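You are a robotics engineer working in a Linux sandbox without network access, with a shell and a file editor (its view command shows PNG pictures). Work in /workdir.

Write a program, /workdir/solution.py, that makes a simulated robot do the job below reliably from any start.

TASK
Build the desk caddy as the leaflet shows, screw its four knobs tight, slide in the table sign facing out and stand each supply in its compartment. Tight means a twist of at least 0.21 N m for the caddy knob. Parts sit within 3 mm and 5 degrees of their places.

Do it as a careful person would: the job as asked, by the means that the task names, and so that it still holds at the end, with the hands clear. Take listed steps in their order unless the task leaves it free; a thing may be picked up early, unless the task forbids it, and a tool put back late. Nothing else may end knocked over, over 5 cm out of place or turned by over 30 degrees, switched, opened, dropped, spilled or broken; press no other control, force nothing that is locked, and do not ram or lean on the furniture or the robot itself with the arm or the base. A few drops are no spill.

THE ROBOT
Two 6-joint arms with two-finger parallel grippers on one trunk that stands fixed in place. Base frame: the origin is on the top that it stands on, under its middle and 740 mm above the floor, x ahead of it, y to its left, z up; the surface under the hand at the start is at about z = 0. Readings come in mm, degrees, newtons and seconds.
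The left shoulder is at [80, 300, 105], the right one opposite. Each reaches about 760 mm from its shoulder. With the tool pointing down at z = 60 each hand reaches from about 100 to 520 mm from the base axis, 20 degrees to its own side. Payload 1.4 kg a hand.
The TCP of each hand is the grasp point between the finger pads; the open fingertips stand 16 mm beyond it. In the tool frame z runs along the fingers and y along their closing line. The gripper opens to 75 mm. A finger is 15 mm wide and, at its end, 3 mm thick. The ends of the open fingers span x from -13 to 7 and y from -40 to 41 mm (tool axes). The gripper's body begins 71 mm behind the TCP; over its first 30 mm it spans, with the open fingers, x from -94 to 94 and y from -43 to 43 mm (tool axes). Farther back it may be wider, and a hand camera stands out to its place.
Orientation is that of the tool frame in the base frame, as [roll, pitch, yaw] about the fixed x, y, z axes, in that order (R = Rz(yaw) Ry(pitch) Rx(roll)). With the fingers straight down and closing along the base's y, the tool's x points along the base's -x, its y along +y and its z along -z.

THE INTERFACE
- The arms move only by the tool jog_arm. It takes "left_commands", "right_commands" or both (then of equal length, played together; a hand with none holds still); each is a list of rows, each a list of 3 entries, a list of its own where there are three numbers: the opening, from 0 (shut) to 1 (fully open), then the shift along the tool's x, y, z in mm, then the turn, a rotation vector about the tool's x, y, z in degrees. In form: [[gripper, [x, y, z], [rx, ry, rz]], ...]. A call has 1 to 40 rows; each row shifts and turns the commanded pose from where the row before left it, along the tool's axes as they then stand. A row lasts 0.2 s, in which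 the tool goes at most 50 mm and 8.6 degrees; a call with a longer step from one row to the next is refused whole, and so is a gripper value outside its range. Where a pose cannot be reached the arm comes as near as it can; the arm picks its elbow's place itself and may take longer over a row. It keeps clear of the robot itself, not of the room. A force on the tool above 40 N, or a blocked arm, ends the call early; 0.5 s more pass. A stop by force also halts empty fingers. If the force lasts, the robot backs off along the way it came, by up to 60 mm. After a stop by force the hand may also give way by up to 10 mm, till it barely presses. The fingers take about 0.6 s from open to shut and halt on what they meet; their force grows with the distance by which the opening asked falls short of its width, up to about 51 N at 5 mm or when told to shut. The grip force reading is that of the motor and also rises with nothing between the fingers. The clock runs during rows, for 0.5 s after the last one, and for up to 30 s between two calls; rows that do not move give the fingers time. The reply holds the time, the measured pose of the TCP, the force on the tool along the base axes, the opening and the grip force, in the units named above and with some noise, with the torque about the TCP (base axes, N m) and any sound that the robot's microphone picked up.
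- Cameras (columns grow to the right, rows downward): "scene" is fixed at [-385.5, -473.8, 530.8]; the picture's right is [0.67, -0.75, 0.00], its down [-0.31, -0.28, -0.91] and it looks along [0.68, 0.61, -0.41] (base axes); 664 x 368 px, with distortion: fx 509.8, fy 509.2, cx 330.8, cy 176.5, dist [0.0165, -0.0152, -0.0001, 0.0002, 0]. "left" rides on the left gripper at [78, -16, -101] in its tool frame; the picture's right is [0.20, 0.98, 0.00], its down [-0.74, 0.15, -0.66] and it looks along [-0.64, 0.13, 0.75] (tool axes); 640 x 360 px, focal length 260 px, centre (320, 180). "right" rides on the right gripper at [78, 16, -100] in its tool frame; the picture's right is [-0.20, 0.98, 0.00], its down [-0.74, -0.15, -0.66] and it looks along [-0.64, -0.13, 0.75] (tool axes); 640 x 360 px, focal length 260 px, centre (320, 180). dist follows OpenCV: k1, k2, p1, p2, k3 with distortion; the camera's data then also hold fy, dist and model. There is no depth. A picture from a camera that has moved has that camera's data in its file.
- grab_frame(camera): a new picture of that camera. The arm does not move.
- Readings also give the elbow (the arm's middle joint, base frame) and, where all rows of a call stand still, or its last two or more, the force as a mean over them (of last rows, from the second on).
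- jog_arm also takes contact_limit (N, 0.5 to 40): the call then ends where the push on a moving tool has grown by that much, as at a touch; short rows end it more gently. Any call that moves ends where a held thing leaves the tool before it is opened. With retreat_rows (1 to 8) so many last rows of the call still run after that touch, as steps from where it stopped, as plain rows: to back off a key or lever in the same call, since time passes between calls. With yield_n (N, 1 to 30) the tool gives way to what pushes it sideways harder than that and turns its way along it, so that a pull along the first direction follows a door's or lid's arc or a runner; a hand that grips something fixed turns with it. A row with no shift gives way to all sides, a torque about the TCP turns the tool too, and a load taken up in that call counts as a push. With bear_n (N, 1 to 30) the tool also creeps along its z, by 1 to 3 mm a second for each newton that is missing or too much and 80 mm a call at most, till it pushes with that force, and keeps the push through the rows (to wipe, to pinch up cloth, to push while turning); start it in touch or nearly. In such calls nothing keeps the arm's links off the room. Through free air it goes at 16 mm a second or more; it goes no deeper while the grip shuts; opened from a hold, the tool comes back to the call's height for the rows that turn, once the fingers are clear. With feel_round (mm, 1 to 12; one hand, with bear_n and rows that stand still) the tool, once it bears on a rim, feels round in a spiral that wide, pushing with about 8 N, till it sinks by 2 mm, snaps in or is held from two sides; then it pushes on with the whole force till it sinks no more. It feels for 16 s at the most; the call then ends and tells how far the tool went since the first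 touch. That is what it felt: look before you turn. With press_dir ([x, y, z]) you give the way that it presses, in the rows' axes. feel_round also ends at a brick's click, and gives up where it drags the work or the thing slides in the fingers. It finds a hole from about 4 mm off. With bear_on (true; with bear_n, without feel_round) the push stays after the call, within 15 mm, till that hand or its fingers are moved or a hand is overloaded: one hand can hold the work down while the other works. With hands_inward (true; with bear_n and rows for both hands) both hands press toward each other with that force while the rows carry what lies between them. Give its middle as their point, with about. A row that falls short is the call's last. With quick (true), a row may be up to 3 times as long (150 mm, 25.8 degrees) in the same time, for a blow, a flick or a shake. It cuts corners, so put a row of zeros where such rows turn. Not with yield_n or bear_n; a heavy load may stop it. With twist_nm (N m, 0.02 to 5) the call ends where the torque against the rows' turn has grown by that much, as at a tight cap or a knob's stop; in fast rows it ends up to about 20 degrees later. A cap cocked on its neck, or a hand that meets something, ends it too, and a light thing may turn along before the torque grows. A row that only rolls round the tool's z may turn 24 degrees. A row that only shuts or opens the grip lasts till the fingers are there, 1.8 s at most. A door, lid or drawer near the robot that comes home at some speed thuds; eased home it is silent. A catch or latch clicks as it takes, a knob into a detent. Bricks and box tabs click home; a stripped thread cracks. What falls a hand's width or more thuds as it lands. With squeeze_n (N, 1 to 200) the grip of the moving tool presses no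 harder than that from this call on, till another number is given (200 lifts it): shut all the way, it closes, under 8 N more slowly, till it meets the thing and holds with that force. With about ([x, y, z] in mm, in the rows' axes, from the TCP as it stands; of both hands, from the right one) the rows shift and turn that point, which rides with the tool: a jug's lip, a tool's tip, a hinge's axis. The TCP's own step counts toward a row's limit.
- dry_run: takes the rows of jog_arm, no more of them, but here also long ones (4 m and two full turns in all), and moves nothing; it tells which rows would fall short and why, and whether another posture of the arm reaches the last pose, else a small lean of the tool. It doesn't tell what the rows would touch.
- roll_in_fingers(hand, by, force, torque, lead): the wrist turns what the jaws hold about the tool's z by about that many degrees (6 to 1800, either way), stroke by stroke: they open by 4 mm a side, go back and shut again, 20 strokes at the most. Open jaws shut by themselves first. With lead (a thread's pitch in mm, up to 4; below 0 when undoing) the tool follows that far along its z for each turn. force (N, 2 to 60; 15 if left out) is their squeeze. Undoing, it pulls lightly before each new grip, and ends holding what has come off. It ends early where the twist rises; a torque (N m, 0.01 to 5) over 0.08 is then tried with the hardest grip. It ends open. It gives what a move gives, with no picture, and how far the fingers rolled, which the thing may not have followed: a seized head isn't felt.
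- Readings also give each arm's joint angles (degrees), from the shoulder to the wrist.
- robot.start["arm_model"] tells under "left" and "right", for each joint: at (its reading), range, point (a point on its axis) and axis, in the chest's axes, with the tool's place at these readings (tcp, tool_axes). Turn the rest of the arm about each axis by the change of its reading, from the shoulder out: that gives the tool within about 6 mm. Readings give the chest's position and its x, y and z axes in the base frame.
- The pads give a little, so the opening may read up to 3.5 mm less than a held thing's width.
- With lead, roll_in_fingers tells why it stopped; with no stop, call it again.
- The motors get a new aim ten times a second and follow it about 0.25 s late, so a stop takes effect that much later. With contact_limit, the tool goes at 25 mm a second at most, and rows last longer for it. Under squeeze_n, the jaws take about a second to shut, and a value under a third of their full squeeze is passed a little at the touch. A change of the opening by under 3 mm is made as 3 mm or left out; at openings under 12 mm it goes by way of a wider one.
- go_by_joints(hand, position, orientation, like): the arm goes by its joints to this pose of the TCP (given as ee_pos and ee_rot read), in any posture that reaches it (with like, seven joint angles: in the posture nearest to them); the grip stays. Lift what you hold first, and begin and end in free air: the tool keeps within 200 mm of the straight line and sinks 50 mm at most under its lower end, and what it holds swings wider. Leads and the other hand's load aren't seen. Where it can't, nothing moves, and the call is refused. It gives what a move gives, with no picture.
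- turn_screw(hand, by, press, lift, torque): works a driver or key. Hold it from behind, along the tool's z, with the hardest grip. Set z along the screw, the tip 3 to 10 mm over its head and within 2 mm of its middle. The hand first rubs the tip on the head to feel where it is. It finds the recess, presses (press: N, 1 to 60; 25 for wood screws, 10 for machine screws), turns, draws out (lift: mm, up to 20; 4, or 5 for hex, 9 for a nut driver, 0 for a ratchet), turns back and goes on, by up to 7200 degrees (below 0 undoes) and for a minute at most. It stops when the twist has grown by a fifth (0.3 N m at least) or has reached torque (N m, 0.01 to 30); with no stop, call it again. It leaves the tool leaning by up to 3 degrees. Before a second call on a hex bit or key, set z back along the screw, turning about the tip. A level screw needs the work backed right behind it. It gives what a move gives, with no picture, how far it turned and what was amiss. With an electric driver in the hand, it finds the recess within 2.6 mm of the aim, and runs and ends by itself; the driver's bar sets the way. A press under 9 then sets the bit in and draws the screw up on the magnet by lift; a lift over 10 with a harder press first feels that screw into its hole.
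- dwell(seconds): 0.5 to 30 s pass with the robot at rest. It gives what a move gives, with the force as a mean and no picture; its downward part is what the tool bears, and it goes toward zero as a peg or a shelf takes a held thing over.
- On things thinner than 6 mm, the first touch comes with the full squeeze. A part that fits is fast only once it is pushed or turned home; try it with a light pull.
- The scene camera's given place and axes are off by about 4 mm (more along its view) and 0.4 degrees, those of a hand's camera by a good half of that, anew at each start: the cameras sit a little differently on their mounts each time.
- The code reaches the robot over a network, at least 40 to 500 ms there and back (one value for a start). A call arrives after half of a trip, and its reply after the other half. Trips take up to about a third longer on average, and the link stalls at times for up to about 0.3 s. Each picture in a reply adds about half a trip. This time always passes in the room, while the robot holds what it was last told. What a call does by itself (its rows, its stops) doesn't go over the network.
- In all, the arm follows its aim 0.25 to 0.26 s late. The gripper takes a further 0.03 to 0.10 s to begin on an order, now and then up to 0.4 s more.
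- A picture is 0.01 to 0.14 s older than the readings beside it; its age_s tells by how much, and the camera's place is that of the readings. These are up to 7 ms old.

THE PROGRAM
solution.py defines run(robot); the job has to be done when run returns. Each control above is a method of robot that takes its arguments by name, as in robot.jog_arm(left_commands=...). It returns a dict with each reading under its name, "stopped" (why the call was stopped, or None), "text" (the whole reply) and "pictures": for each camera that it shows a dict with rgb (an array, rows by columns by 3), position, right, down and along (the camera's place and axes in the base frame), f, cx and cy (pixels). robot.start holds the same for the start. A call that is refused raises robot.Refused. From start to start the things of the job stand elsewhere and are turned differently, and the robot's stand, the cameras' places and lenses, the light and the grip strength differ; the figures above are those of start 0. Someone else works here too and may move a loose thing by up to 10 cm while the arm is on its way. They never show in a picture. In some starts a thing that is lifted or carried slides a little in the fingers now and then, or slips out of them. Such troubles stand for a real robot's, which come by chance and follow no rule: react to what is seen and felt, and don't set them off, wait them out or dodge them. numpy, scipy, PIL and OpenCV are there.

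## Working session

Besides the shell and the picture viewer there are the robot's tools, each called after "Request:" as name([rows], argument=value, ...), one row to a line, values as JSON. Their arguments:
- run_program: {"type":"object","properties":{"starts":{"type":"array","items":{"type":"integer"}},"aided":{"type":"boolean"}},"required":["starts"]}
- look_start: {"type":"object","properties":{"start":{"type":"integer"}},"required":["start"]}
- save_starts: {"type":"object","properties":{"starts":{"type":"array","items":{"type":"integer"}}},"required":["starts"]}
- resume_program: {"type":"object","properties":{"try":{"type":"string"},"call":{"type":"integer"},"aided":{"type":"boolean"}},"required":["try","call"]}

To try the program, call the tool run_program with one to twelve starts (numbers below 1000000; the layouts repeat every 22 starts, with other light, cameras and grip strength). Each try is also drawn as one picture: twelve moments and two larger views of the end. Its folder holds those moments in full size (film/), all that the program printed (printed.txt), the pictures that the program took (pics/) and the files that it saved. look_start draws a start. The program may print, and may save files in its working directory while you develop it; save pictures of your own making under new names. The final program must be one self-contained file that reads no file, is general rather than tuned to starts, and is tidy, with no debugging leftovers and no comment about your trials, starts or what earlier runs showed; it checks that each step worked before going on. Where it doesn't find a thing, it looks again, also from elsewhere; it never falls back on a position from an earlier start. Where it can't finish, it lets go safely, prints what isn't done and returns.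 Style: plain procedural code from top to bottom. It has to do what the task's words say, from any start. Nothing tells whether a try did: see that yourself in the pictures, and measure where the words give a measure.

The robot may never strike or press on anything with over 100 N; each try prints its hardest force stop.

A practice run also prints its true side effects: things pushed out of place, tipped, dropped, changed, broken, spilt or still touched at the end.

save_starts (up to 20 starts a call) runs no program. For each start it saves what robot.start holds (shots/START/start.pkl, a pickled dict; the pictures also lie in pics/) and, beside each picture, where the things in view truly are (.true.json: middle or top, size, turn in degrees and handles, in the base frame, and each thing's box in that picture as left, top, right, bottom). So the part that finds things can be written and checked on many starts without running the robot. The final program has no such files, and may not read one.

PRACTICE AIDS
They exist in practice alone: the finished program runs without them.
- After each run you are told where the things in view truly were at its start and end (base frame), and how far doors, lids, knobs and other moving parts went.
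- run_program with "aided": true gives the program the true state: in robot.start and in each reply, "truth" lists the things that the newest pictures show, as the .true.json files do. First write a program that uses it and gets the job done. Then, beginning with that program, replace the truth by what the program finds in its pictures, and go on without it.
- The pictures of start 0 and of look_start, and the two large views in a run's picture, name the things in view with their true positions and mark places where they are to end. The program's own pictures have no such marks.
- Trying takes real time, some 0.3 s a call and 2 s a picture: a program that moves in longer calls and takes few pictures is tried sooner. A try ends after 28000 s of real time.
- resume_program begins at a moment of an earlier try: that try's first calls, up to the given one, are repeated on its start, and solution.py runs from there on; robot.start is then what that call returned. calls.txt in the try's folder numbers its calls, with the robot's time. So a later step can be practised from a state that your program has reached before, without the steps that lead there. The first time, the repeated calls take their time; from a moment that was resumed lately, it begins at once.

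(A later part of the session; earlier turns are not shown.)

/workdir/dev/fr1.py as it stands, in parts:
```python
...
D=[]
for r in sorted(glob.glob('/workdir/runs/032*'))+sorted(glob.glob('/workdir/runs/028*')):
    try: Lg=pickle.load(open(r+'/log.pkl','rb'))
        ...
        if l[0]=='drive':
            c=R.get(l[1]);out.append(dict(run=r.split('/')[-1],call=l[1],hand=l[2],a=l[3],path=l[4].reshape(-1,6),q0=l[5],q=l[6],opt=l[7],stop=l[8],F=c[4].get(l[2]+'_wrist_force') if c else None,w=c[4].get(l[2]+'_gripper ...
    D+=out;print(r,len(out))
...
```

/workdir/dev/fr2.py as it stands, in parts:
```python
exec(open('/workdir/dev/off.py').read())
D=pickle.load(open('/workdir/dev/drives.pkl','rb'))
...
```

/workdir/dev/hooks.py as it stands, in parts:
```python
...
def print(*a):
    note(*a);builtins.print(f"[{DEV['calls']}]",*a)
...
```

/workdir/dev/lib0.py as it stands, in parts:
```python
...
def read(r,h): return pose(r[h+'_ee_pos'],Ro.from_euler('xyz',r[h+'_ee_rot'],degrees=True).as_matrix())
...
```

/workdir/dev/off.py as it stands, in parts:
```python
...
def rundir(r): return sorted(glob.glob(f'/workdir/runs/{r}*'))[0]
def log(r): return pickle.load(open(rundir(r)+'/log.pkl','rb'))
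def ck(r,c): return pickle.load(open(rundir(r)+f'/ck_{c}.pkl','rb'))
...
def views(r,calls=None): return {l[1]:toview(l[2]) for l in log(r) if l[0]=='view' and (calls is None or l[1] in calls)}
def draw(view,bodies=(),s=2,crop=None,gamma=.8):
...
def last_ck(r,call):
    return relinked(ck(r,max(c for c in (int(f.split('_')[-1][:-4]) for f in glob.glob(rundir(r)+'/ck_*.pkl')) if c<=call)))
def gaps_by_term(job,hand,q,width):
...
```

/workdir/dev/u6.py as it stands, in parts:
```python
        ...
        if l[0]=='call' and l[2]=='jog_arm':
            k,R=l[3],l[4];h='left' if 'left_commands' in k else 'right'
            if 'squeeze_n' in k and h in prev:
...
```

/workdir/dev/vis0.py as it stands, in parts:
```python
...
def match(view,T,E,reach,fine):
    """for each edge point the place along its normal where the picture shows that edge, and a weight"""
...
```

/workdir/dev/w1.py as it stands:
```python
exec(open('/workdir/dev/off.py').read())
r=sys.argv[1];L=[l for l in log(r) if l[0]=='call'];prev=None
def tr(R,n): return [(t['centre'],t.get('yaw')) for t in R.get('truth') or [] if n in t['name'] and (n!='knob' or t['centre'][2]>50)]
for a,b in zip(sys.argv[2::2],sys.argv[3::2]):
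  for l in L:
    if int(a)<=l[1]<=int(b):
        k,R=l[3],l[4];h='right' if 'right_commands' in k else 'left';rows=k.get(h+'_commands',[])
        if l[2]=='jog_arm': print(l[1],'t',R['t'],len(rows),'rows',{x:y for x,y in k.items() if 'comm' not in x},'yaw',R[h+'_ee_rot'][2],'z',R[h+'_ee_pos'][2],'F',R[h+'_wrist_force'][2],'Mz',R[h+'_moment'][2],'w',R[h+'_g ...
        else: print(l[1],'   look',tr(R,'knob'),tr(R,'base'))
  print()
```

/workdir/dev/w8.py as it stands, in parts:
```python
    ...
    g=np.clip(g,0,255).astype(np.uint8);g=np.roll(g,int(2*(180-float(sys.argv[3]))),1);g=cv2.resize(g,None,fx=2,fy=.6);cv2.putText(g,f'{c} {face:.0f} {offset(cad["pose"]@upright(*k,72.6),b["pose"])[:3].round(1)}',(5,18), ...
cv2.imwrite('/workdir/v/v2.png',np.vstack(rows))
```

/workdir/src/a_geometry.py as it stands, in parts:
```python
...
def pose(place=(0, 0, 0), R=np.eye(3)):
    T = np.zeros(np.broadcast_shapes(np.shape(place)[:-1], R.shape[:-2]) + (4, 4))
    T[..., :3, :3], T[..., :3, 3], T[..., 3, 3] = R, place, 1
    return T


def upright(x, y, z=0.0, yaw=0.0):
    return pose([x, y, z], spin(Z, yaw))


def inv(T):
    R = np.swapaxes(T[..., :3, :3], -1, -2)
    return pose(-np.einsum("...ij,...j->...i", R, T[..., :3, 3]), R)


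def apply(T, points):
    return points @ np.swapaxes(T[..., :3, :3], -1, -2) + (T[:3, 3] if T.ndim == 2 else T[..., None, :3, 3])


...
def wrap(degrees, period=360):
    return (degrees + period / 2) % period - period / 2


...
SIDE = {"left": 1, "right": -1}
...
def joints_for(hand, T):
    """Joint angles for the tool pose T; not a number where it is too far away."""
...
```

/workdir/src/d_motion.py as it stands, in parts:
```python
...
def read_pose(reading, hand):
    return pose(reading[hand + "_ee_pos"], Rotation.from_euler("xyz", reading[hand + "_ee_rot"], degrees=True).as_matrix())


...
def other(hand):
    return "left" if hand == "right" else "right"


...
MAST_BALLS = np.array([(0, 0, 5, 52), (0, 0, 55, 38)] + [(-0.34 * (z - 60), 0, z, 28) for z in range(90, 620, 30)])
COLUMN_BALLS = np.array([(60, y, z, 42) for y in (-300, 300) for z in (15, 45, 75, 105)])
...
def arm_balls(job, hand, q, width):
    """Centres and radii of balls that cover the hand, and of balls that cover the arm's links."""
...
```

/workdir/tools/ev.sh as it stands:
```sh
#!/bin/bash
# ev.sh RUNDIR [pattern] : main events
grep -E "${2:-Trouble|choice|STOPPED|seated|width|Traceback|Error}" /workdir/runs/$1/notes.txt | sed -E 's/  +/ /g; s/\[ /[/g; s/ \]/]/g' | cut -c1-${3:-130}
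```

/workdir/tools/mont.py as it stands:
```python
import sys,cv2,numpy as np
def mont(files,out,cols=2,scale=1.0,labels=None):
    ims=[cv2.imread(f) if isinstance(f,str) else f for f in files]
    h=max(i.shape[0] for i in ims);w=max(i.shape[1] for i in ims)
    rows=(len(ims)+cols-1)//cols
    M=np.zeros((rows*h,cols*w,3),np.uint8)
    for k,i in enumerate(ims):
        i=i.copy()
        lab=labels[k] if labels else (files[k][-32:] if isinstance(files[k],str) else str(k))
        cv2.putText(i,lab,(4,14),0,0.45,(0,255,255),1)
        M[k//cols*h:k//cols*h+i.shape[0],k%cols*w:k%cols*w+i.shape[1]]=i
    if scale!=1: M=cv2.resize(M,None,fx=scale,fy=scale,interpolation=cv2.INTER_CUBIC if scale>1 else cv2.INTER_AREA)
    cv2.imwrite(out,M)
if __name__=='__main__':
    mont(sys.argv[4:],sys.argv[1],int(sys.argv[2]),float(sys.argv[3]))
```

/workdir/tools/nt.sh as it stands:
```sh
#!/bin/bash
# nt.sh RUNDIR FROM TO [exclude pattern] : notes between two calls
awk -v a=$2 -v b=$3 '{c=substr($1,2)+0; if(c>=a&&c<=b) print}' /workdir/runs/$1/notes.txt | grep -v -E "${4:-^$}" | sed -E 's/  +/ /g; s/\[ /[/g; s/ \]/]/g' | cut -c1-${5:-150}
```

```bash
cd /workdir && tools/ev.sh 032_start123 "Trouble|choice|STOPPED|PULLED|pull " 130 | tail -42; tools/nt.sh 032_start123 965 1019 "signs|CHECK|direct" 150 | head -70
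```

```text
[282 600s] choice build left green wall 0.59 10.0 [0. 54.] 180.0
[320 672s] choice build left blue wall 0.74 10.0 [-54. 0.] -90.0
[354 730s] choice build left yellow wall 1.82 0.0 [54. -0.] 90.0
[395 809s] choice slide_caddy right post 3.34 0.0 [193.56 19.75] -4.08
[407 853s] choice build left red wall 2.25 10.0 [0. -54.] 0.0
[439 910s] choice build right lower divider 0.88 0.0 [0. 0.] 0.0
[475 979s] choice build right upper divider 0.68 10.0 [0. 0.] -90.0
[515 1050s] choice build left knob 0.3 0.0 [-54. 54.] 0.0
[539 1096s] pull [0.77 5.52 0.76 5.53]
[573 1171s] STOPPED jog_arm stopped in row 13 (left hand): the torque grew by the amount asked; the commanded pose is now the meas
[593 1203s] PULLED [-0.04 0.03 -0.01 0.03 0.01 0.01 0.03 -0.03 0.01 -0.03 0.05 0.01] 0.08
[632 1295s] STOPPED jog_arm stopped in row 12 (left hand): the torque grew by the amount asked; the commanded pose is now the meas
[643 1312s] PULLED [0.08 0.09 0.21 0.26 0.35] 0.08
[646 1317s] choice build right knob 0.34 0.0 [54. -54.] 60.0
[670 1363s] pull [0.8 6.69 0.79 6.69]
[755 1550s] STOPPED jog_arm stopped in row 24 (right hand): the torque grew by the amount asked; the commanded pose is now the mea
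[773 1579s] PULLED [0.09 0.13 0.17 0.06 0.01 0.14 0.27 0.19 0.18 0.32 0.37] 0.08
[776 1584s] choice build right knob 0.77 0.0 [54. 54.] -105.0
[790 1612s] choice build right knob 0.47 1.32 [54. 54.] -150.0
[802 1635s] pull [0.78 5.46 0.78 5.46]
[867 1785s] STOPPED jog_arm stopped in row 32 (right hand): the torque grew by the amount asked; the commanded pose is now the mea
[887 1817s] PULLED [0.06 0.18 0.14 0.17 0.21 0.17 0.16 0.23 0.11 0.25 0.22 0.17] 0.08
[909 1852s] PULLED [0.14 0.16 0.17 0.13 0.14 0.14 0.23 0.17 0.25 0.13 0.23 0.22] 0.08
[929 1884s] PULLED [0.21 0.21 0.16 0.26 0.25 0.26 0.32 0.29 0.25 0.26 0.31 0.42] 0.08
[932 1890s] choice relay right knob 3.2 0.0 [165.8 -38.15] -159.78
[955 1961s] choice build left knob 0.93 0.0 [-54. -54.] 30.0
[969 1991s] choice build left knob 1.7 0.98 [-54. -54.] 105.0
[983 2017s] pull [0.69 14.07 0.69 14.07]
[983 2017s] Trouble: the knob's thread has not caught
[984 2020s] choice relay left knob 4.42 16.74 [195.86 -45.03] 155.69
[996 2059s] choice build left knob 2.29 0.0 [-54. -54.] 135.0
[1019 2102s] Trouble: a pose is out of reach
[1020 2103s] choice build left knob 2.18 0.49 [-54. -54.] 135.0
[1025 2112s] Trouble: a pose is out of reach
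[1026 2114s] Trouble: no hand can bring the knob to its seat
[1027 2132s] Trouble: no hand can bring the knob to its seat
[1028 2150s] Trouble: no hand can bring the knob to its seat
[1029 2168s] Trouble: no hand can bring the knob to its seat
[1030 2185s] Trouble: no hand can bring the knob to its seat
[1031 2203s] Trouble: no hand can bring the knob to its seat
[1037 2233s] STOPPED jog_arm stopped in row 2 (left hand): the force on the tool passed its limit at 48 N (the readings are from a
[1037 2233s] Trouble: stopped in row 2 (left hand): the force on the tool passed its limit at 48 N (the readings are from after th
[965 1986s] width 26.7 27.6
[967 1987s] in hand knob 0.92 0.92 [-0.87 0.25 0.12 -0.44 -0.84 0.] [-0.87 0.25 0.12 -0.44 -0.84 0.]
[969 1991s] locate caddy 0.8 0.68 [-20.11 27.82 -0.98 -0.14 0.67 -21.87]
[969 1991s] in hand knob 0.89 0.85 [-0.14 0.03 -0.21 -0.25 -0.53 0.] [-1. 0.28 -0.09 -0.69 -1.38 0.]
[969 1991s] choice build left knob 1.7 0.98 [-54. -54.] 105.0
[971 1996s] locate caddy 0.71 0.78 [-0.28 -1.75 -1.63 -0.81 -0.06 0.14]
[971 1996s] in hand knob 0.92 0.71 [0.07 -0.04 0.11 0.46 0.42 -0.] [-0.86 0.22 0.13 -0.11 -0.69 -0.]
[974 2000s] locate caddy 0.71 0.78 [0.06 0.35 0.51 -0.07 0.07 -0.54]
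[974 2000s] in hand knob 0.55 0.73 [0.3 -0.29 -0.06 -11.92 -11.44 0.03] [-0.57 -0.04 0.07 -12.37 -12.28 -0.01]
[974 2000s] line up miss [-0.62 0.22 -5.08 -12.19 -11.52 1.08]
[976 2003s] locate caddy 0.72 0.87 [-1.12 -1.12 0.6 -0.06 0.15 0.08]
[976 2003s] in hand knob 0.71 0.62 [0.33 -0.26 0.33 0.59 -0.39 -0.] [0.02 -0.57 0.33 0.55 -0.35 -0.]
[976 2003s] line up miss [1.29 -2.7 0.59 0.31 -0.45 -0.01]
[978 2006s] locate caddy 0.7 0.83 [0.87 -0.5 -0.53 -0.29 -0.23 -0.02]
[978 2006s] in hand knob 0.8 0.66 [0.43 -0.28 0.32 0.81 0.92 -0.] [0.29 -0.72 0.49 1.07 0.77 -0.]
[978 2006s] line up miss [-0.13 -0.94 2.98 0.22 -0.48 -0.04]
[979 2009s] lower 2.0 [-0.63 1.69 7.57 0.78 -0.54 -0.] [4.2, -5.2, 4.8]
[980 2012s] jiggle [-0.4 1.32 7.42 0.96 -0.93 -0.01]
[981 2016s] turn 100 False 0.03 [3.4, -1.8, 1.7] 26.7 26.91
[982 2017s] lower 17.0 [1.4 -1.99 13.86 1.72 -1.12 -99.88] [-2.6, 1.1, -2.8]
[983 2017s] pull [0.69 14.07 0.69 14.07]
[983 2017s] Trouble: the knob's thread has not caught
[984 2020s] choice relay left knob 4.42 16.74 [195.86 -45.03] 155.69
[986 2042s] in hand knob 0.58 0.71 [-1.52 1.26 -1.36 -4.69 -4.93 0.06] [-1.5 0.71 -1.02 -4.14 -4.89 0.04]
[988 2046s] in hand knob 0.64 0.64 [-0.1 0.12 -0.03 0.65 0.79 -0.02] [-0.49 -0.28 -0.04 1.03 0.42 0.]
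[990 2049s] in hand knob 0.78 0.78 [0.08 -0.08 0.09 0.23 0.5 -0.01] [-0.37 -0.42 0.06 0.93 0.52 0.]
[996 2059s] locate knob 0.75 0.86 [2.09 -1.46 1.26 -0.28 -0.86 -0.]
[996 2059s] choice build left knob 2.29 0.0 [-54. -54.] 135.0
[998 2062s] locate knob 0.99 0.94 [1.87 -0.13 -0.45 -0.15 0.54 0.]
[998 2062s] reach miss [-0.09 2.18 -14.39 0.4 -0.8 -1.12]
[1000 2065s] locate knob 0.94 0.96 [-1.67 -1.17 0.02 0.07 -0.07 0.]
[1000 2065s] reach miss [-2. -1.13 1.31 -0.12 -0.18 -0.51]
[1001 2068s] settle [-3.04 -0.87 -0.58 -0.13 -0.28 -0.51]
[1002 2069s] settle [0.41 1.28 2.35 -0.13 0.1 0.19]
[1003 2070s] settle [2.15 -1.44 -0.27 0.51 0.53 0.]
[1004 2070s] locate knob 0.67 0.99 [1.28 1.07 0.7 0.23 0.36 0.]
[1004 2070s] at grasp [2.75 0.17 0.42 0.79 0.85 0.]
[1005 2073s] width 26.7 27.6
[1007 2075s] in hand knob 0.92 0.91 [-0.26 -0.48 -0.68 -0.62 -0.03 -0.] [-0.26 -0.48 -0.68 -0.62 -0.03 -0.]
[1009 2082s] locate caddy 0.69 0.79 [0.81 1.87 -0.08 0.09 0.16 -0.46]
[1009 2082s] in hand knob 0.89 0.64 [-0.07 0.05 -0.07 0.45 -0.42 -0.] [-0.33 -0.43 -0.75 -0.18 -0.45 0.]
[1012 2087s] locate caddy 0.64 0.77 [-0.33 0.49 0.45 0.06 -0. 0.02]
[1012 2087s] in hand knob 0.9 0.74 [0.15 -0.02 0.07 0.05 -0.12 -0.] [-0.15 -0.47 -0.65 -0.35 -0.36 -0.]
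[1012 2087s] line up miss [0.41 -1.93 -4.41 -0.2 -0.09 0.32]
[1014 2090s] locate caddy 0.69 0.76 [0.42 0.01 -0.43 0.12 -0.25 0.05]
[1014 2090s] in hand knob 0.83 0.63 [-0.04 -0. -0.03 0.03 0.09 0.] [-0.3 -0.48 -0.71 -0.33 -0.27 0.]
[1014 2090s] line up miss [0.36 1.17 3.36 0.45 -0.31 0.26]
[1016 2093s] locate caddy 0.69 0.8 [-0.33 0.21 -0.1 0.04 0.17 -0.1]
[1016 2093s] in hand knob 0.81 0.63 [0.03 -0.11 0.09 -0.02 -0.11 -0.] [-0.25 -0.59 -0.61 -0.36 -0.43 0.]
[1016 2093s] line up miss [0.21 0.28 2.55 0.04 -0.01 0.16]
[1017 2095s] lower 2.0 [0.02 1.08 5.31 0.07 -0.1 0.26] [7.9, -5.3, 6.4]
[1018 2098s] jiggle [-0.05 1.02 4.9 -0.19 -0.85 0.09]
[1019 2102s] turn 100 False 0.11 [0.9, 0.5, 1.3] 26.8 26.24
[1019 2102s] Trouble: a pose is out of reach
```

```bash
cd /workdir && cat > dev/k1.py <<'EOF'
import re,sys,glob
for r in sorted(glob.glob('/workdir/runs/'+sys.argv[1]+'*')):
    rows=[];print(r.split('/')[-1])
    for l in open(r+'/notes.txt'):
        m=re.match(r'\[(\d+) \d+s\] turn 3.5 \w+ (\S+) \[(\S+), (\S+), (\S+)\] (\S+) (\S+)',l)
        if m: rows.append([float(x) for x in m.groups()])
        if 'PULLED' in l:
            print(' ',int(rows[0][0]),'Mz',*[f'{x[1]:.2f}'[1:] for x in rows],'| Fz',*[round(x[4]) for x in rows],'| h',rows[0][6],rows[-1][6],'w',rows[0][5],rows[-1][5]);rows=[]
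EOF
python3 dev/k1.py 032; python3 - <<'EOF'
exec(open('/workdir/dev/off.py').read())
for r in glob.glob('/workdir/runs/032*'):
  for l in pickle.load(open(r+'/log.pkl','rb')):
    if l[0]=='call' and l[2]=='jog_arm' and 'out of reach' in l[4]['text']:
        R=l[4];h='left' if 'left_commands' in l[3] else 'right';q=joints_for(h,read_pose(R,h));qo=joints_for(other(h),read_pose(R,other(h)))
        job=dict(error=dict.fromkeys(SIDE,np.zeros(9)),mount={'left':pose([78,-16,-101],np.array([[.2,.98,0],[-.74,.15,-.66],[-.64,.13,.75]]).T),'right':pose([78,16,-100],np.array([[-.2,.98,0],[-.74,-.15,-.66],[-.64,-.13,.75]]).T)})
        (c,rr),(L,lr)=arm_balls(job,h,q,R[h+'_gripper_width']);(c2,r2),(L2,lr2)=arm_balls(job,other(h),qo,0)
        def g(a,ra,b,rb):
            d=np.linalg.norm(a[:,None]-b,axis=2)-ra[:,None]-rb;i,j=np.unravel_index(d.argmin(),d.shape);return f'{d.min():.0f}({i},{j})'
        print(r[-3:],l[1],h,q.round(0),'tcp',R[h+'_ee_pos'],[x[x.index('(')+8:] for x in R['text'].split('\n') if 'reach' in x],'\n    hand-mast',g(c,rr,MAST_BALLS[:,:3],MAST_BALLS[:,3]),'link-mast',g(L,lr,MAST_BALLS[:,:3],MAST_BALLS[:,3]),'hand-col',g(c,rr,COLUMN_BALLS[:,:3],COLUMN_BALLS[:,3]),'hand-otherlinks',g(c,rr,L2,lr2),'link-otherlinks',g(L,lr,L2,lr2),'link-otherhand',g(L,lr,c2,r2),'hand-hand',g(c,rr,c2,r2))
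for l in log('032_start123'):
    if l[0]=='drive' and 1016<=l[1]<=1025: print(l[1],l[4][-1] if len(l[4]) else '')
EOF
```

```text
032_start110
  568 Mz .29 .35 .37 .36 .43 | Fz 12 11 11 11 10 | h 18.6 18.39 w 26.2 26.2
  671 Mz .31 .41 .39 .44 | Fz 8 7 6 6 | h 19.39 19.14 w 26.2 26.2
  792 Mz .21 .29 .36 .35 .37 .44 | Fz 9 8 7 7 10 7 | h 20.41 19.87 w 26.2 26.2
  903 Mz .21 .28 .37 .47 | Fz 12 12 10 10 | h 19.33 19.29 w 26.2 26.2
032_start111
  862 Mz .24 .27 .30 .38 .39 .43 .50 | Fz 13 11 12 11 11 12 12 | h 18.42 17.86 w 26.4 26.1
  980 Mz .28 .31 .32 .39 .44 | Fz 9 8 8 7 7 | h 20.05 19.84 w 26.2 26.2
  1104 Mz .20 .26 .32 .39 .40 .49 | Fz 9 9 10 8 8 10 | h 17.86 17.28 w 25.9 25.9
032_start113
032_start116
032_start120
  624 Mz .25 .28 .32 .36 .42 | Fz 9 10 9 10 11 | h 21.39 21.0 w 26.2 26.2
  730 Mz .20 .27 .33 .33 .34 .37 .38 .47 | Fz 9 7 7 8 8 8 7 7 | h 21.39 21.3 w 26.1 26.1
  865 Mz .27 .38 .34 .31 .32 .36 .35 .45 | Fz 8 8 7 6 6 6 6 6 | h 20.27 19.88 w 26.5 26.7
  1046 Mz .22 .25 .34 .33 .32 .29 .26 .39 .43 | Fz 12 11 9 8 9 9 9 9 8 | h 20.76 20.11 w 26.7 26.7
032_start123
  582 Mz .04 .11 .07 .11 .09 .09 .11 .05 .09 .05 .13 .09 | Fz 10 8 9 9 8 8 8 9 10 8 7 7 | h 20.94 20.66 w 26.7 26.8
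  639 Mz .16 .17 .29 .34 .43 | Fz 10 9 7 8 8 | h 18.76 18.57 w 26.3 26.3
  763 Mz .17 .21 .25 .14 .09 .22 .35 .27 .26 .40 .45 | Fz 8 10 8 9 10 7 9 8 7 7 8 | h 18.94 17.54 w 26.7 26.0
  876 Mz .14 .26 .22 .25 .29 .25 .24 .31 .19 .33 .30 .25 | Fz 10 6 5 6 5 6 6 6 8 5 6 5 | h 19.22 19.12 w 26.2 26.2
  898 Mz .22 .24 .25 .21 .22 .22 .31 .25 .33 .21 .31 .30 | Fz 10 9 8 7 7 6 6 8 7 8 7 7 | h 20.23 19.48 w 26.7 26.2
  918 Mz .29 .29 .24 .34 .33 .34 .40 .37 .33 .34 .39 .50 | Fz 14 11 12 12 12 10 10 10 10 11 11 12 | h 19.87 18.67 w 26.7 26.1
116 40 right [105. -11. 114.  81. 123. -67.] tcp [130.0, -81.6, 177.7] [" the arm would meet the robot's body; short by 17.0 mm and 4.0 degrees)"] 
    hand-mast 44(22,6) link-mast 47(11,8) hand-col 166(23,3) hand-otherlinks 276(22,3) link-otherlinks 272(10,5) link-otherhand 338(10,30) hand-hand 333(26,30)
111 1122 left [ 81.  46.  58.  61.  73. -50.] tcp [121.7, -191.3, 44.4] ['the arm would meet the other arm; short by 5.0 mm and 0.0 degrees)'] 
    hand-mast 138(21,1) link-mast 103(6,7) hand-col 38(23,3) hand-otherlinks 26(23,1) link-otherlinks 72(11,2) link-otherhand 84(10,30) hand-hand 126(28,30)
111 1124 left [83. 43. 59. 59. 88. -3.] tcp [112.4, -185.8, 66.2] ["the arm would meet the robot's body; short by 6.0 mm and 7.0 degrees)"] 
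    hand-mast 77(30,3) link-mast 95(7,7) hand-col 34(20,3) hand-otherlinks 21(22,1) link-otherlinks 64(11,2) link-otherhand 88(10,30) hand-hand 111(28,30)
111 1128 left [83. 38. 68. 51. 88. -3.] tcp [111.1, -184.8, 65.5] ["the arm would meet the robot's body; short by 13.0 mm and 1.0 degrees)"] 
    hand-mast 69(30,1) link-mast 97(7,8) hand-col 39(20,3) hand-otherlinks 28(22,1) link-otherlinks 72(11,2) link-otherhand 106(10,30) hand-hand 118(28,30)
111 1130 left [ 85.  43.  55.  65. 103.  51.] tcp [107.5, -193.2, 82.7] ["the arm would meet the robot's body; short by 5.0 mm and 4.0 degrees)"] 
    hand-mast 87(30,4) link-mast 90(7,8) hand-col 41(19,3) hand-otherlinks 35(21,1) link-otherlinks 63(11,3) link-otherhand 88(10,30) hand-hand 103(28,30)
111 1132 left [84. 43. 57. 60. 95. 20.] tcp [110.0, -192.1, 68.9] ["the arm would meet the robot's body; short by 5.0 mm and 3.0 degrees)"] 
    hand-mast 61(30,3) link-mast 92(7,7) hand-col 29(20,3) hand-otherlinks 25(22,1) link-otherlinks 59(11,2) link-otherhand 86(10,30) hand-hand 108(28,30)
111 1192 left [83. 38. 65. 54. 96. 24.] tcp [122.8, -189.3, 80.7] ["the arm would meet the robot's body; short by 18.0 mm and 1.0 degrees)"] 
    hand-mast 63(30,3) link-mast 103(7,8) hand-col 46(18,3) hand-otherlinks 39(20,1) link-otherlinks 80(11,2) link-otherhand 98(11,30) hand-hand 107(28,30)
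1017 [34.41 31.77 69.3  75.79 89.89 98.96]
1018 [34.41 31.77 69.3  75.79 89.89 98.96]
1019 [40.72 44.91 47.46 84.07 90.77  5.26]
1020 [40.72 45.69 43.92 86.83 90.77  5.26]
1021 [34.94 32.85 62.37 82.12 90.33 99.87]
1023 [ 35.97  36.09  55.94  87.49  92.77 102.29]
1024 [ 35.54  34.76  60.37  83.69  92.18 101.85]
```

```bash
cd /workdir && grep -l dry_run dev/*.py; ls dev | tr '\n' ' '; for f in $(grep -l dry_run dev/*.py | tail -1); do cat $f; done; grep -l dry_run runs/*/calls.txt | tail -3; cat dev/t11.py
```

```text
dev/x9.py
bench.py cal.pkl dbg.py drives.pkl e1.py e2.py e3.py e4.py e5.py e6.py fr1.py fr2.py g1.py g2.py g3.py g4.py g5.py g6.py g7.py g8.py g9.py hooks.py job1.pkl job17.pkl job3.pkl job8.pkl k1.py lay.py lib0.py m1.py models0.py off.py stub0.py t1.py t10.py t11.py t12.py t13.py t2.py t3.py t4.py t5.py t6.py t7.py t8.py t9.py u1.py u2.py u3.py u4.py u5.py u6.py v1.py v2.py v3.py v4.py v5.py v6.py v7.py v8.py v9.py vis0.py w1.py w2.py w3.py w4.py w5.py w6.py w7.py w8.py w9.py x1.py x2.py x3.py x4.py x5.py x6.py x7.py x8.py x9.py def main(robot):
    job=new_job(Spy(robot));hand='left';rng=np.random.default_rng(0);out=[]
    N=40000;r=rng.uniform(60,135,N);a=rng.uniform(-110,110,N);P=np.c_[60+r*np.cos(np.radians(a)),300+r*np.sin(np.radians(a)),rng.uniform(20,120,N)]
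    T=pose(P,spin(Z,rng.uniform(0,360,N))@spin(Y,rng.uniform(-45,45,N))@DOWN);q=joints_for(hand,T);q=q[joint_room(q)>1]
    (c,r),(l,lr)=arm_balls(job,hand,q,35);g=np.minimum(gap_to_balls(c,r,COLUMN_BALLS[:,:3],COLUMN_BALLS[:,3]),gap_to_balls(c,r,l[...,:4,:],lr[:4]))
    off=((l[...,-1,:]-arm_root(hand))*spin(Z,-SIDE[hand]*q[...,0])[...,X]).sum(-1)
    q=q[(g>-30)&(g<15)&(off>40)&(gap_to_balls(np.concatenate([c,l],-2),np.r_[r,lr],MAST_BALLS[:,:3],MAST_BALLS[:,3])>30)][:500]
    set_opening(job,hand,35,rest=3)
    for n,goal in enumerate(q):
        T=tool_at(hand,goal);o=(T[:3,3]-arm_root(hand))*[1,1,0];out_q=joints_for(hand,pose(o/np.linalg.norm(o)*90)@T)
        if not joint_room(out_q)>0: continue
        path=tool_at(hand,np.vstack([np.linspace(job['aim'][hand],out_q,12),np.linspace(out_q,goal,10)[1:]]))
        rows=[[35/75,s[:3].tolist(),s[3:].tolist()] for s in map(offset,path[:-1],path[1:])]
        try: r=job['robot'].dry_run(left_commands=rows)
        except robot.Refused as e: print('refused',e);continue
        out.append((goal,out_q,r['text']))
    pickle.dump(out,open('dry.pkl','wb'));print(len(out))
    for t in list({o[2][:60]:o[2] for o in out}.values())[:4]: print(t[:400])
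runs/004_start0/calls.txt
runs/026_start0/calls.txt
exec(open('/workdir/dev/off.py').read())
import time
def note(*a): pass
Y0={1:5,2:5,7:55,14:55,20:55,8:105,10:105,12:105,16:155,4:205,5:205,13:205,15:205,17:205,6:305,21:305,0:405,3:405,11:405,19:405,18:655,9:705}
def layout(n):
    job=new_job(Fake(n));tr=[]
    for m in (n,n+22,n+44):
        if glob.glob(f'/workdir/shots/{m}'): tr+=true_things(m)
    for r in glob.glob(f'/workdir/runs/025_start{n}'): tr+=run_truth(f'025_start{n}')
    u=[]
    for t in tr:
        if not any(t['name']==s['name'] and np.linalg.norm(np.subtract(t['centre'],s['centre']))<10 for s in u): u.append(t)
    dx=-50*(n in(18,20));y0=Y0[n];R={'red':(206,y0),'blue':(248,y0),'yellow':(292,y0),'green':(336,y0),'lower':(255,y0-360),'upper':(295,y0-360),'table':(190,y0-360)}
    for t in job['things']:
        key=t['name'].split()[0].replace('caddy','base');t['rest']=t.get('rests',[np.eye(4)])[0]
        if key in R: t.update(pose=upright(R[key][0]+dx,R[key][1],5,-90),state='loose');job['racks'].append(rack_of(t));continue
        c=[s for s in u if key in s['name'] and (key!='glue' or t['name'] in s['name'])]
        if c: u.remove(c[0]);t.update(pose=upright(*c[0]['centre'][:2],0,c[0]['yaw']),state='loose')
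    y=np.arange(-1000,1061,10);job['far edge']=(y,np.where((y>y0-350)&(y<y0+70)|(y<y0-700),430+dx/2,630));job['back wall']=630;job['side edges']=(-900,y0+590)
    job['clutter']=KDTree([(x,y+s) for x in range(25,100,10) for y in range(-100,101,10) for s in(-300,300)]);job['floor']=OVER_CLUTTER
    for t in job['things']:
        if t['state']=='lost':
            S=free_spots(job,t,50);S=S[np.argmin(np.abs(np.linalg.norm((S-job['caddy']['pose'])[:,:2,3],axis=1)-230))];t.update(pose=S,state='loose',made=1)
    if n in(9,18): job['hands']=['left']
    if n==5: job['far edge']=(y,np.where((y>y0-350)&(y<y0+30)|(y<y0-700),440,630))
    return job
for n in map(int,sys.argv[1].split(',')):
    job=layout(n);t0=time.time();out=[];c=job['caddy']
    for kinds in STEPS:
        names=[k['name'] for k in kinds]
        for it in range(14):
            left=[t for t in job['things'] if t['name'] in names and t['state']!='built']
            if not left: break
            try: action,(hand,thing,grasp,T)=choose(job,left)
            except RuntimeError as e: out.append(f'FAIL({e} {left[0]["pose"][:2,3]})');break
            if action is build:
                s=best_way(job,ways_to_take(job,[thing]))[0];out.append(f'{hand[0].upper()}{thing["name"].split()[0][:3]}{tilt_of(grasp):.0f}:{s:.1f}');thing.update(state='built',seat=T);c['model']=joined([(BASE,np.eye(4))]+[(t['model'],t['seat']) for t in job['things'] if t['state']=='built'])
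            elif action is relay: out.append(f'RELAY({hand[0]} {thing["name"]} {thing["pose"][:2,3].round()} t{tilt_of(grasp):.0f} to {T[:2,3].round()})');thing['pose']=T
            else: out.append(f'SLIDE({hand[0]} {offset(c["pose"],T)[[0,1,5]].round()})');c['pose']=T
    print(n,f'{time.time()-t0:.0f}s',' '.join(out),flush=True)
```

```bash
cd /workdir && tools/nt.sh 032_start110 1048 1066 "signs|CHECK|direct" 150; tools/ev.sh 032_start120 "Trouble|choice|STOPPED|PULLED|pull " 130 | tail -42;  tools/nt.sh 032_start120 738 760 "signs|CHECK|direct" 150 | head -30; tools/nt.sh 032_start120 792 800 "signs|CHECK|direct" 150;  tools/nt.sh 032_start120 876 884 "signs|CHECK|direct" 150
```

```text
[1048 1836s] locate caddy 0.59 0.57 [0.55 -0.1 0.02 -0.02 -0.2 -0.25]
[1048 1836s] seated glue stick 0.78 0.91 [-0.5 1.5 -0.54 -0.02 -1.31 0.]
[1048 1836s] choice slide_caddy left green wall 6.51 20.0 [299.16 239.94] 28.95
[1050 1870s] locate caddy 0.71 0.81 [-0.32 -1.31 0.59 -0.28 0.28 0.31]
[1050 1870s] reach miss [-1.05 2.95 -40.91 -1.07 0.28 -0.03]
[1052 1874s] locate caddy 0.74 0.81 [2.29 -0.42 0. -0.01 -0.21 -0.32]
[1052 1874s] reach miss [5.93 3.36 -18.97 -2.23 2.08 -0.78]
[1054 1877s] locate caddy 0.74 0.81 [0.62 -0.57 -0.38 -0.25 -0.03 -0.18]
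[1054 1877s] reach miss [5.61 3.09 -18.91 -2.71 2.54 -0.04]
[1056 1880s] locate caddy 0.74 0.81 [0.74 -2.19 -1.55 -0.43 -0.11 -0.1]
[1056 1880s] reach miss [5.54 1.79 -18.77 -2.24 2.62 0.01]
[1058 1882s] locate caddy 0.73 0.8 [0.3 -0.93 -2.09 -0.47 -0.06 -0.15]
[1058 1882s] reach miss [5.51 1.82 -18.69 -2.3 2.58 0.12]
[1060 1885s] locate caddy 0.73 0.81 [0.73 -0.42 -0.03 -0.11 -0.03 -0.1]
[1060 1885s] reach miss [5.47 1.8 -18.69 -2.27 2.51 0.26]
[1062 1888s] locate caddy 0.73 0.8 [0.66 -0.19 0.09 -0.17 -0.03 -0.09]
[1062 1888s] reach miss [5.47 1.84 -18.66 -2.23 2.62 0.03]
[1063 1891s] STOPPED jog_arm stopped in row 10 (left hand): the force on the tool passed its limit at 40 N (the readings are from after the stop); the
[1063 1891s] Trouble: stopped in row 10 (left hand): the force on the tool passed its limit at 40 N (the readings are from after the stop)
[1064 1893s] choice slide_caddy left green wall 7.55 20.0 [327.95 235.03] 43.32
[1066 1922s] locate caddy 0.69 0.82 [-4.2 4.45 4.17 1.22 0.39 0.61]
[1066 1922s] reach miss [-8.62 -0.94 -24.75 1.28 -1.73 0.31]
[222 410s] choice slide_caddy right post 3.38 0.0 [168.69 -83.6] -173.58
[234 453s] choice build right post 2.54 30.0 [-54. 54.] -90.0
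[284 520s] choice build left yellow wall 0.95 20.0 [54. -0.] 90.0
[318 574s] choice build right red wall 1.26 20.0 [0. -54.] 0.0
[357 638s] choice slide_caddy right post 2.22 0.0 [171.28 -82.47] 152.27
[368 659s] choice build left green wall 1.23 30.0 [0. 54.] 180.0
[400 705s] choice slide_caddy right post 2.78 0.0 [174.23 -81.14] 65.83
[414 751s] choice build left blue wall 1.22 30.0 [-54. 0.] -90.0
[446 797s] choice build right lower divider 0.83 10.0 [0. 0.] 180.0
[479 845s] choice build right upper divider 1.44 10.0 [0. 0.] -90.0
[525 912s] choice build right knob 0.47 0.0 [-54. 54.] 0.0
[546 944s] pull [0.83 4.1 0.82 4.09]
[617 1088s] STOPPED jog_arm stopped in row 31 (right hand): the torque grew by the amount asked; the commanded pose is now the mea
[628 1104s] PULLED [0.17 0.2 0.24 0.28 0.34] 0.08
[631 1108s] choice build right knob 0.58 0.0 [54. -54.] 0.0
[657 1145s] pull [0.82 4.24 0.82 4.23]
[723 1272s] STOPPED jog_arm stopped in row 31 (right hand): the torque grew by the amount asked; the commanded pose is now the mea
[737 1290s] PULLED [0.12 0.19 0.25 0.25 0.26 0.29 0.3 0.39] 0.08
[740 1294s] choice build left knob 0.91 0.0 [54. 54.] 105.0
[743 1305s] Trouble: the knob is not where it was
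[757 1330s] choice build right knob 1.39 0.0 [54. 54.] 180.0
[784 1379s] pull [0.63 10.27 0.63 10.27]
[799 1406s] Trouble: the hand does not come to its place
[856 1524s] STOPPED jog_arm stopped in row 20 (right hand): the torque grew by the amount asked; the commanded pose is now the mea
[872 1545s] PULLED [0.19 0.3 0.26 0.23 0.24 0.28 0.27 0.37] 0.08
[875 1549s] choice relay right knob 5.49 20.0 [322.46 -14.04] -124.25
[882 1594s] Trouble: the hand does not come to its place
[883 1597s] choice relay right knob 6.1 20.0 [167.03 -528.02] 129.65
[883 1597s] Trouble: there is no free way
[884 1629s] choice relay right knob 5.19 20.0 [127.54 -563.75] -94.78
[905 1691s] choice build right knob 1.22 0.0 [-54. -54.] 45.0
[930 1730s] pull [0.73 5.04 0.72 5.04]
[1039 1920s] STOPPED jog_arm stopped in row 13 (right hand): the torque grew by the amount asked; the commanded pose is now the me
[1054 1938s] PULLED [0.14 0.17 0.26 0.25 0.24 0.21 0.18 0.31 0.35] 0.08
[1057 1942s] choice build right table sign 2.49 15.0 [0. -58.45] 0.0
[1068 1961s] choice build right table sign 1.36 13.13 [0. -58.45] 0.0
[1085 1984s] choice build right glue bottle 2.95 30.0 [25. 25.] 0.0
[1116 2035s] choice build right crayon tube 3.94 30.0 [-25. -25.] 0.0
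[1145 2105s] choice slide_caddy left blue wall 6.42 20.0 [188.22 -98.6] -24.94
[1161 2161s] choice build right glue stick 4.46 30.0 [25. -25.] 30.0
[1189 2232s] choice relay right pencil tube 5.82 15.0 [311.54 -140.75] 106.35
[1211 2296s] choice build left pencil tube 3.51 30.0 [-25. 25.] 105.0
[740 1294s] choice build left knob 0.91 0.0 [54. 54.] 105.0
[743 1305s] locate knob 0.18 0.01 [-32.58 -16.81 -0.2 0.02 0.02 -0.]
[743 1305s] locate knob 0.0 0.0 [-70.47 -39.78 -0.45 -0.06 -0.08 -0.]
[743 1305s] Trouble: the knob is not where it was
[757 1330s] likely knob 0.8 [398. 14.] 0.0
[757 1330s] likely knob 0.41 [590. -292.] 0.0
[757 1330s] likely knob 0.4 [398. -322.] 0.0
[757 1330s] likely knob 0.29 [98. 212.] 0.0
[757 1330s] likely knob 0.26 [206. -22.] 0.0
[757 1330s] likely knob 0.26 [638. 248.] 0.0
[757 1330s] likely knob 0.24 [206. 206.] 0.0
[757 1330s] likely knob 0.23 [542. -268.] 0.0
[757 1330s] likely knob 0.22 [230. -52.] 0.0
[757 1330s] locate knob 0.99 0.7 [2.37 -3.33 -1.7 -0.34 0.1 -0.]
[757 1330s] locate knob 0.96 0.64 [0.91 -0.49 -0.32 -0.21 0.23 -0.]
[757 1330s] locate knob 0.86 0.2 [-2.54 2.36 1.24 0.05 -0.06 0.]
[757 1330s] locate knob 0.89 0.78 [0.44 0.89 -4.24 0.15 -0.02 -0.]
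[757 1330s] locate knob 0.96 0.75 [0.14 2.42 -6.76 0.05 0.03 -0.]
[757 1330s] locate knob 0.84 0.74 [-2.29 -2.26 -5.03 -0. 0. 0.]
[757 1330s] confirm knob [401.27 10.67] [0.69 0.61 0. 0.7 0.72 0.62]
[757 1330s] locate knob 0.35 0.17 [-3.77 -18.93 0.3 0.07 -0.11 -0.]
[757 1330s] locate knob 0.51 0.0 [-5.87 -18.4 -0.43 -0.12 -0.11 -0.]
[757 1330s] locate knob 0.32 0.07 [-57.39 5.35 -0.66 -0.02 0.05 -0.]
[757 1330s] confirm knob [590. -292.] [0 0 0]
[757 1330s] locate knob 0.79 0.89 [2.31 -17.97 0.07 0.01 0.08 -0.]
[757 1330s] confirm knob [400.31 -339.97] [0.71]
[757 1330s] confirm knob [98. 212.] []
[757 1330s] locate knob 0.09 0.01 [-7.32 -10.21 -0.11 -0.01 0.04 -0.]
[757 1330s] confirm knob [206. -22.] [0]
[757 1330s] locate knob 0.4 0.14 [-9.97 25.7 0.42 0.12 0.24 -0.]
[793 1394s] locate caddy 0.73 0.7 [-0.04 0.94 -0.13 0.09 0.07 -0.1]
[793 1394s] reach miss [-0.44 0.47 -0.77 0.12 -0.05 -0.61]
[794 1396s] settle [-0.7 0.39 -1.25 0.22 0.05 -0.62]
[794 1396s] settle [-0.7 0.39 -1.25 0.22 0.05 -0.62]
[795 1398s] width 26.1 27.6
[796 1401s] turn 231.0 False 0.07 [3.4, 2.9, 9.5] 26.2 19.54
[799 1406s] locate caddy 0.7 0.77 [2.56 -6.13 0.26 0.09 0.04 -3.18]
[799 1406s] settle [-13.11 -4.4 4.77 -0.4 -0.72 -3.38]
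[799 1406s] Trouble: the hand does not come to its place
[877 1587s] locate knob 0.81 0.93 [-2.13 -2.31 -1.66 -0.07 -0.2 0.]
[877 1587s] reach miss [2.13 4.85 -21.71 -0.39 0.48 -1.04]
[879 1590s] locate knob 0.76 0.93 [-0.06 0.36 -0.08 -0.03 0.05 0.]
[879 1590s] reach miss [0.23 5.3 -1.48 -0.48 0.18 -0.47]
[881 1593s] locate knob 0.77 0.93 [0.04 -0.08 -0.34 0.19 0.02 -0.]
[881 1593s] reach miss [0.38 -0.03 0.32 -0.03 -0.34 0.12]
[882 1594s] settle [-6.19 18.21 -14.71 -4.4 -0.81 1.86]
[882 1594s] Trouble: the hand does not come to its place
[883 1597s] choice relay right knob 6.1 20.0 [167.03 -528.02] 129.65
[883 1597s] Trouble: there is no free way
[884 1629s] choice relay right knob 5.19 20.0 [127.54 -563.75] -94.78
```

```bash
cd /workdir && cat > dev/w10.py <<'EOF'
exec(open('/workdir/dev/off.py').read())
# w10.py RUN call [RUN call ...] : full pictures and nearest gaps by the model
ims=[]
for r,c in zip(sys.argv[1::2],sys.argv[2::2]):
    v=views(r,[int(c)])[int(c)];job=last_ck(r,int(c));print(r,c,v['hand'],'tcp',v['tool'][:3,3],'q',v['joints'].round(0),'w',v['width'],gaps_by_term(job,v['hand'],v['joints'],v['width']))
    im=draw(v,[],s=1.25);cv2.putText(im,f'{r} {c}',(5,20),0,.6,(0,255,255),2);ims.append(im)
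if len(ims)%2: ims.append(ims[0]*0)
cv2.imwrite('/workdir/v/v2.png',np.vstack([np.hstack(ims[i:i+2]) for i in range(0,len(ims),2)]))
EOF
python3 dev/w10.py 032_start110 1050 032_start110 1056 032_start120 881 032_start120 799; python3 dev/w1.py 032_start120 880 883 796 799| cut -c1-200;  python3 dev/w1.py 032_start110 1051 1063| cut -c1-200 | grep rows
```

```text
032_start110 1050 left tcp [357.14 289.22 124.67] q [ -2.   5.  98.  78.  69. -90.] w 30.6 [(22.3, 'hand', 11, 'caddy'), (109.8, 'hand', 11, 'rack'), (110.9, 'link', 0, 'caddy'), (112.5, 'link', 0, 'rack'), (112.8, 'hand', 11, 'rack')]
032_start110 1056 left tcp [354.1  284.31  98.75] q [  1.   4. 105.  71.  71. -88.] w 27.5 [(1.9, 'hand', 0, 'caddy'), (92.4, 'hand', 11, 'rack'), (95.7, 'hand', 11, 'rack'), (109.0, 'link', 11, 'caddy'), (112.8, 'link', 0, 'rack')]
032_start120 881 right tcp [ 228.3  -352.95   37.46] q [-10. -19. 139.  60. 111.  91.] w 47.5 [(7.8, 'hand', 9, 'crayon tube'), (13.7, 'hand', 0, 'knob'), (38.9, 'hand', 2, 'rack'), (42.6, 'hand', 21, 'table sign'), (43.5, 'hand', 2, 'rack')]
032_start120 799 right tcp [180.52 -17.34  89.6 ] q [  76.    6.  105.   68.   90. -107.] w 55.2 [(6.9, 'hand', 0, 'caddy'), (67.2, 'hand', 11, 'rack'), (83.6, 'hand', 11, 'rack'), (83.9, 'link', 0, 'table sign'), (91.7, 'link', 0, 'rack')]
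880 t 1592.6 9 rows {} yaw 78.5 z 40.7 F 2.7 Mz -0.04 w 47.5 
881    look [([237.0, -124.0, 80.0], 19.0)] [([165.0, -100.0, 40.0], 26.0)]
882 t 1594.2 4 rows {} yaw 76.5 z 36.8 F 16.7 Mz 0.03 w 47.3 
883 t 1596.6 9 rows {} yaw 78.8 z 81.1 F -2.4 Mz -0.03 w 47.6 

796 t 1401.3 13 rows {'quick': True, 'twist_nm': 0.24} yaw 132.8 z 95.9 F 9.5 Mz 0.07 w 26.2 
797 t 1402.1 1 rows {} yaw 132.8 z 96.1 F 1.0 Mz 0.01 w 26.2 
798 t 1405.9 16 rows {'quick': True} yaw 3.4 z 94.0 F 0.4 Mz 0.02 w 55.2 
799    look [] [([178.0, -98.0, 40.0], 36.0)]

1051 t 1873.9 10 rows {} yaw 93.0 z 100.1 F 11.3 Mz -0.11 w 30.6 
1053 t 1876.7 10 rows {} yaw 92.1 z 99.4 F 23.0 Mz -0.19 w 30.6 
1055 t 1879.6 10 rows {} yaw 92.1 z 97.4 F 25.2 Mz -0.22 w 27.5 
1057 t 1882.4 10 rows {} yaw 92.0 z 94.8 F 28.5 Mz -0.22 w 27.5 
1059 t 1885.3 10 rows {} yaw 91.8 z 94.7 F 30.4 Mz -0.23 w 27.5 
1061 t 1888.2 10 rows {} yaw 92.0 z 94.6 F 34.0 Mz -0.32 w 27.5 
1063 t 1890.9 10 rows {} yaw 91.8 z 100.1 F 3.5 Mz 0.06 w 27.5 stopped in row 10 
```

View /workdir/v/v2.png

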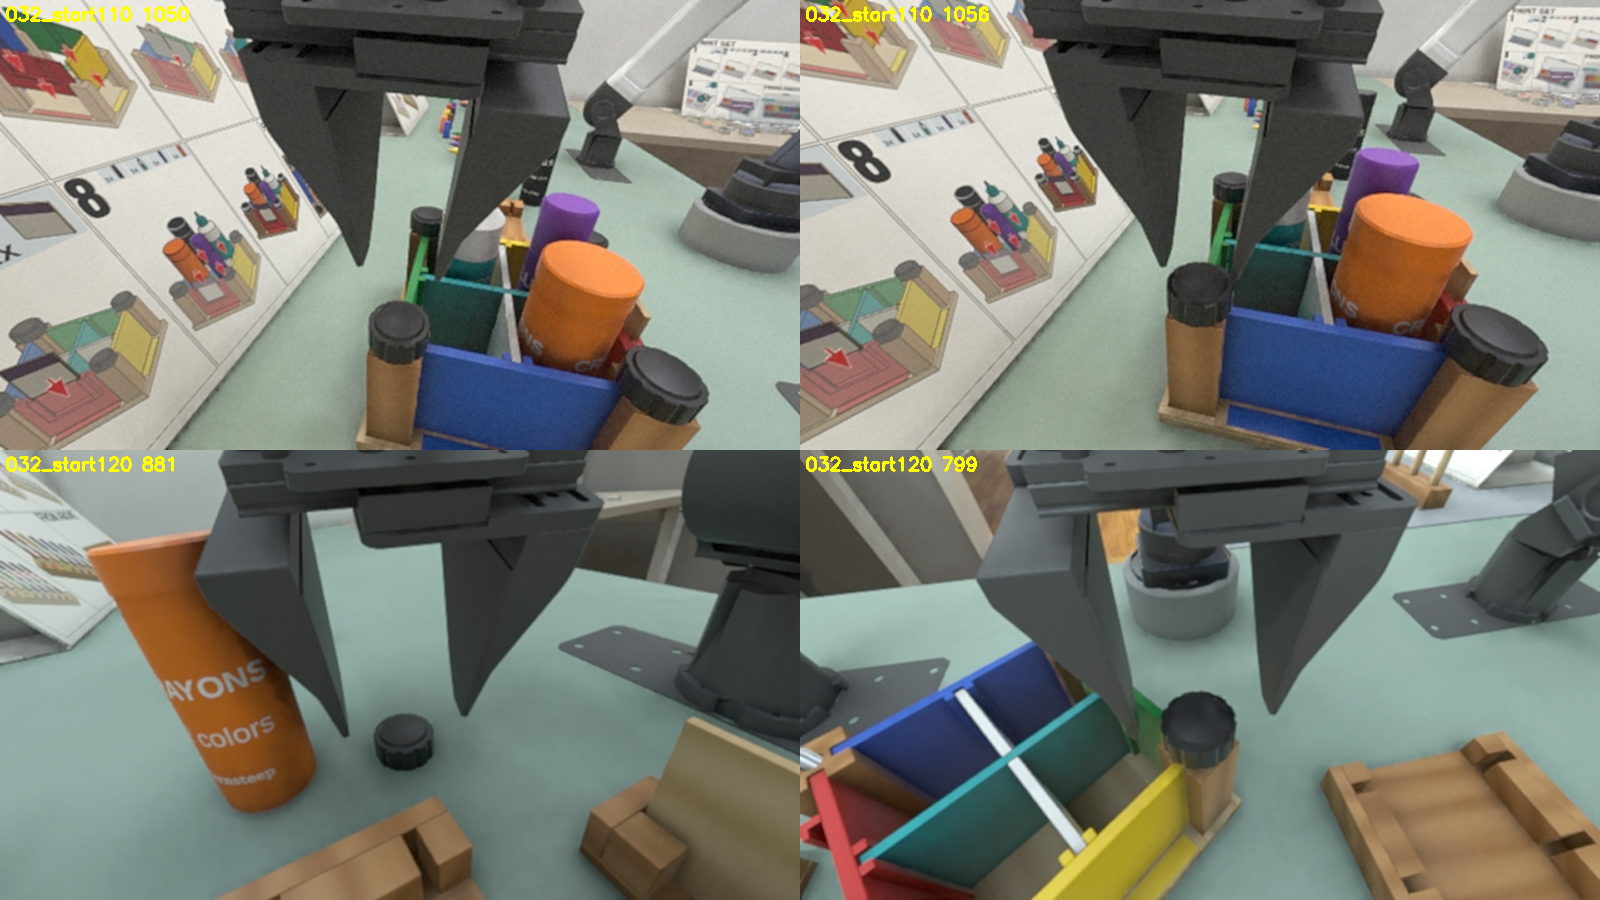

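```bash
cd /workdir && python3 - <<'EOF'
import pickle
D=pickle.load(open('/workdir/runs/026_start0/dry.pkl','rb'));print(len(D))
for t in list({o[2][:25]+o[2][-30:]:o[2] for o in D}.values())[:4]: print(t[:600],'\n--')
EOF
cat dev/w9.py | head -5; python3 - <<'EOF'
exec(open('/workdir/dev/off.py').read())
for r in ('032_start110','032_start111','032_start120','032_start123'):
    K={}
    for l in log(r):
        if l[0]=='call':
            T=l[4].get('truth') or [];b=[t for t in T if 'base' in t['name']]
            for t in T:
                if 'knob' in t['name'] and b and 70<t['centre'][2]<95:
                    p=apply(inv(upright(*b[0]['centre'][:2],0,b[0]['yaw'])),np.array(t['centre']));K[tuple(np.sign(p[:2]).astype(int).tolist())]=(l[1],t['centre'][2],round(wrap(t['yaw']-b[0]['yaw'])),t.get('tilt'))
    print(r,K)
EOF
```

```text
484
left hand would fall short: row 19, 20 (row 19: the arm would meet the robot's body; short by 7.0 mm and 0.0 degrees; no clear posture reaches the last pose from here) 
--
left hand would fall short: row 16, 17, 18, 19, 20 (row 16: the arm would meet the robot's body; short by 6.0 mm and 0.0 degrees; no clear posture reaches the last pose from here; it does with the tool turned by [-7.0, 13.0, 0.0] degrees about the base axes) 
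--
every row is in reach 
--
left hand would fall short: row 11, 12, 13, 14, 15, 16, 17, 18, 19, 20 (row 11: the arm would meet the robot's body; short by 28.0 mm and 16.0 degrees; another posture of the arm reaches the last pose) 
--
exec(open('/workdir/dev/bench.py').read())
r=sys.argv[1];V=views(r,[int(c) for c in sys.argv[2].split(',')])
for c,v in V.items():
    job_of(v);cad=dict(v['things'][0])
    for _ in range(2): s=fit(v,[cad,fing(v)],[5,5,8,3,3,3],stages=ROUGH_TO_FINE)
032_start110 {}
032_start111 {}
032_start120 {(1, -1): (1128, 80.0, -7, 0)}
032_start123 {(-1, 1): (1037, 81.0, -95, 3), (1, 1): (1037, 87.0, -159, 3)}
```

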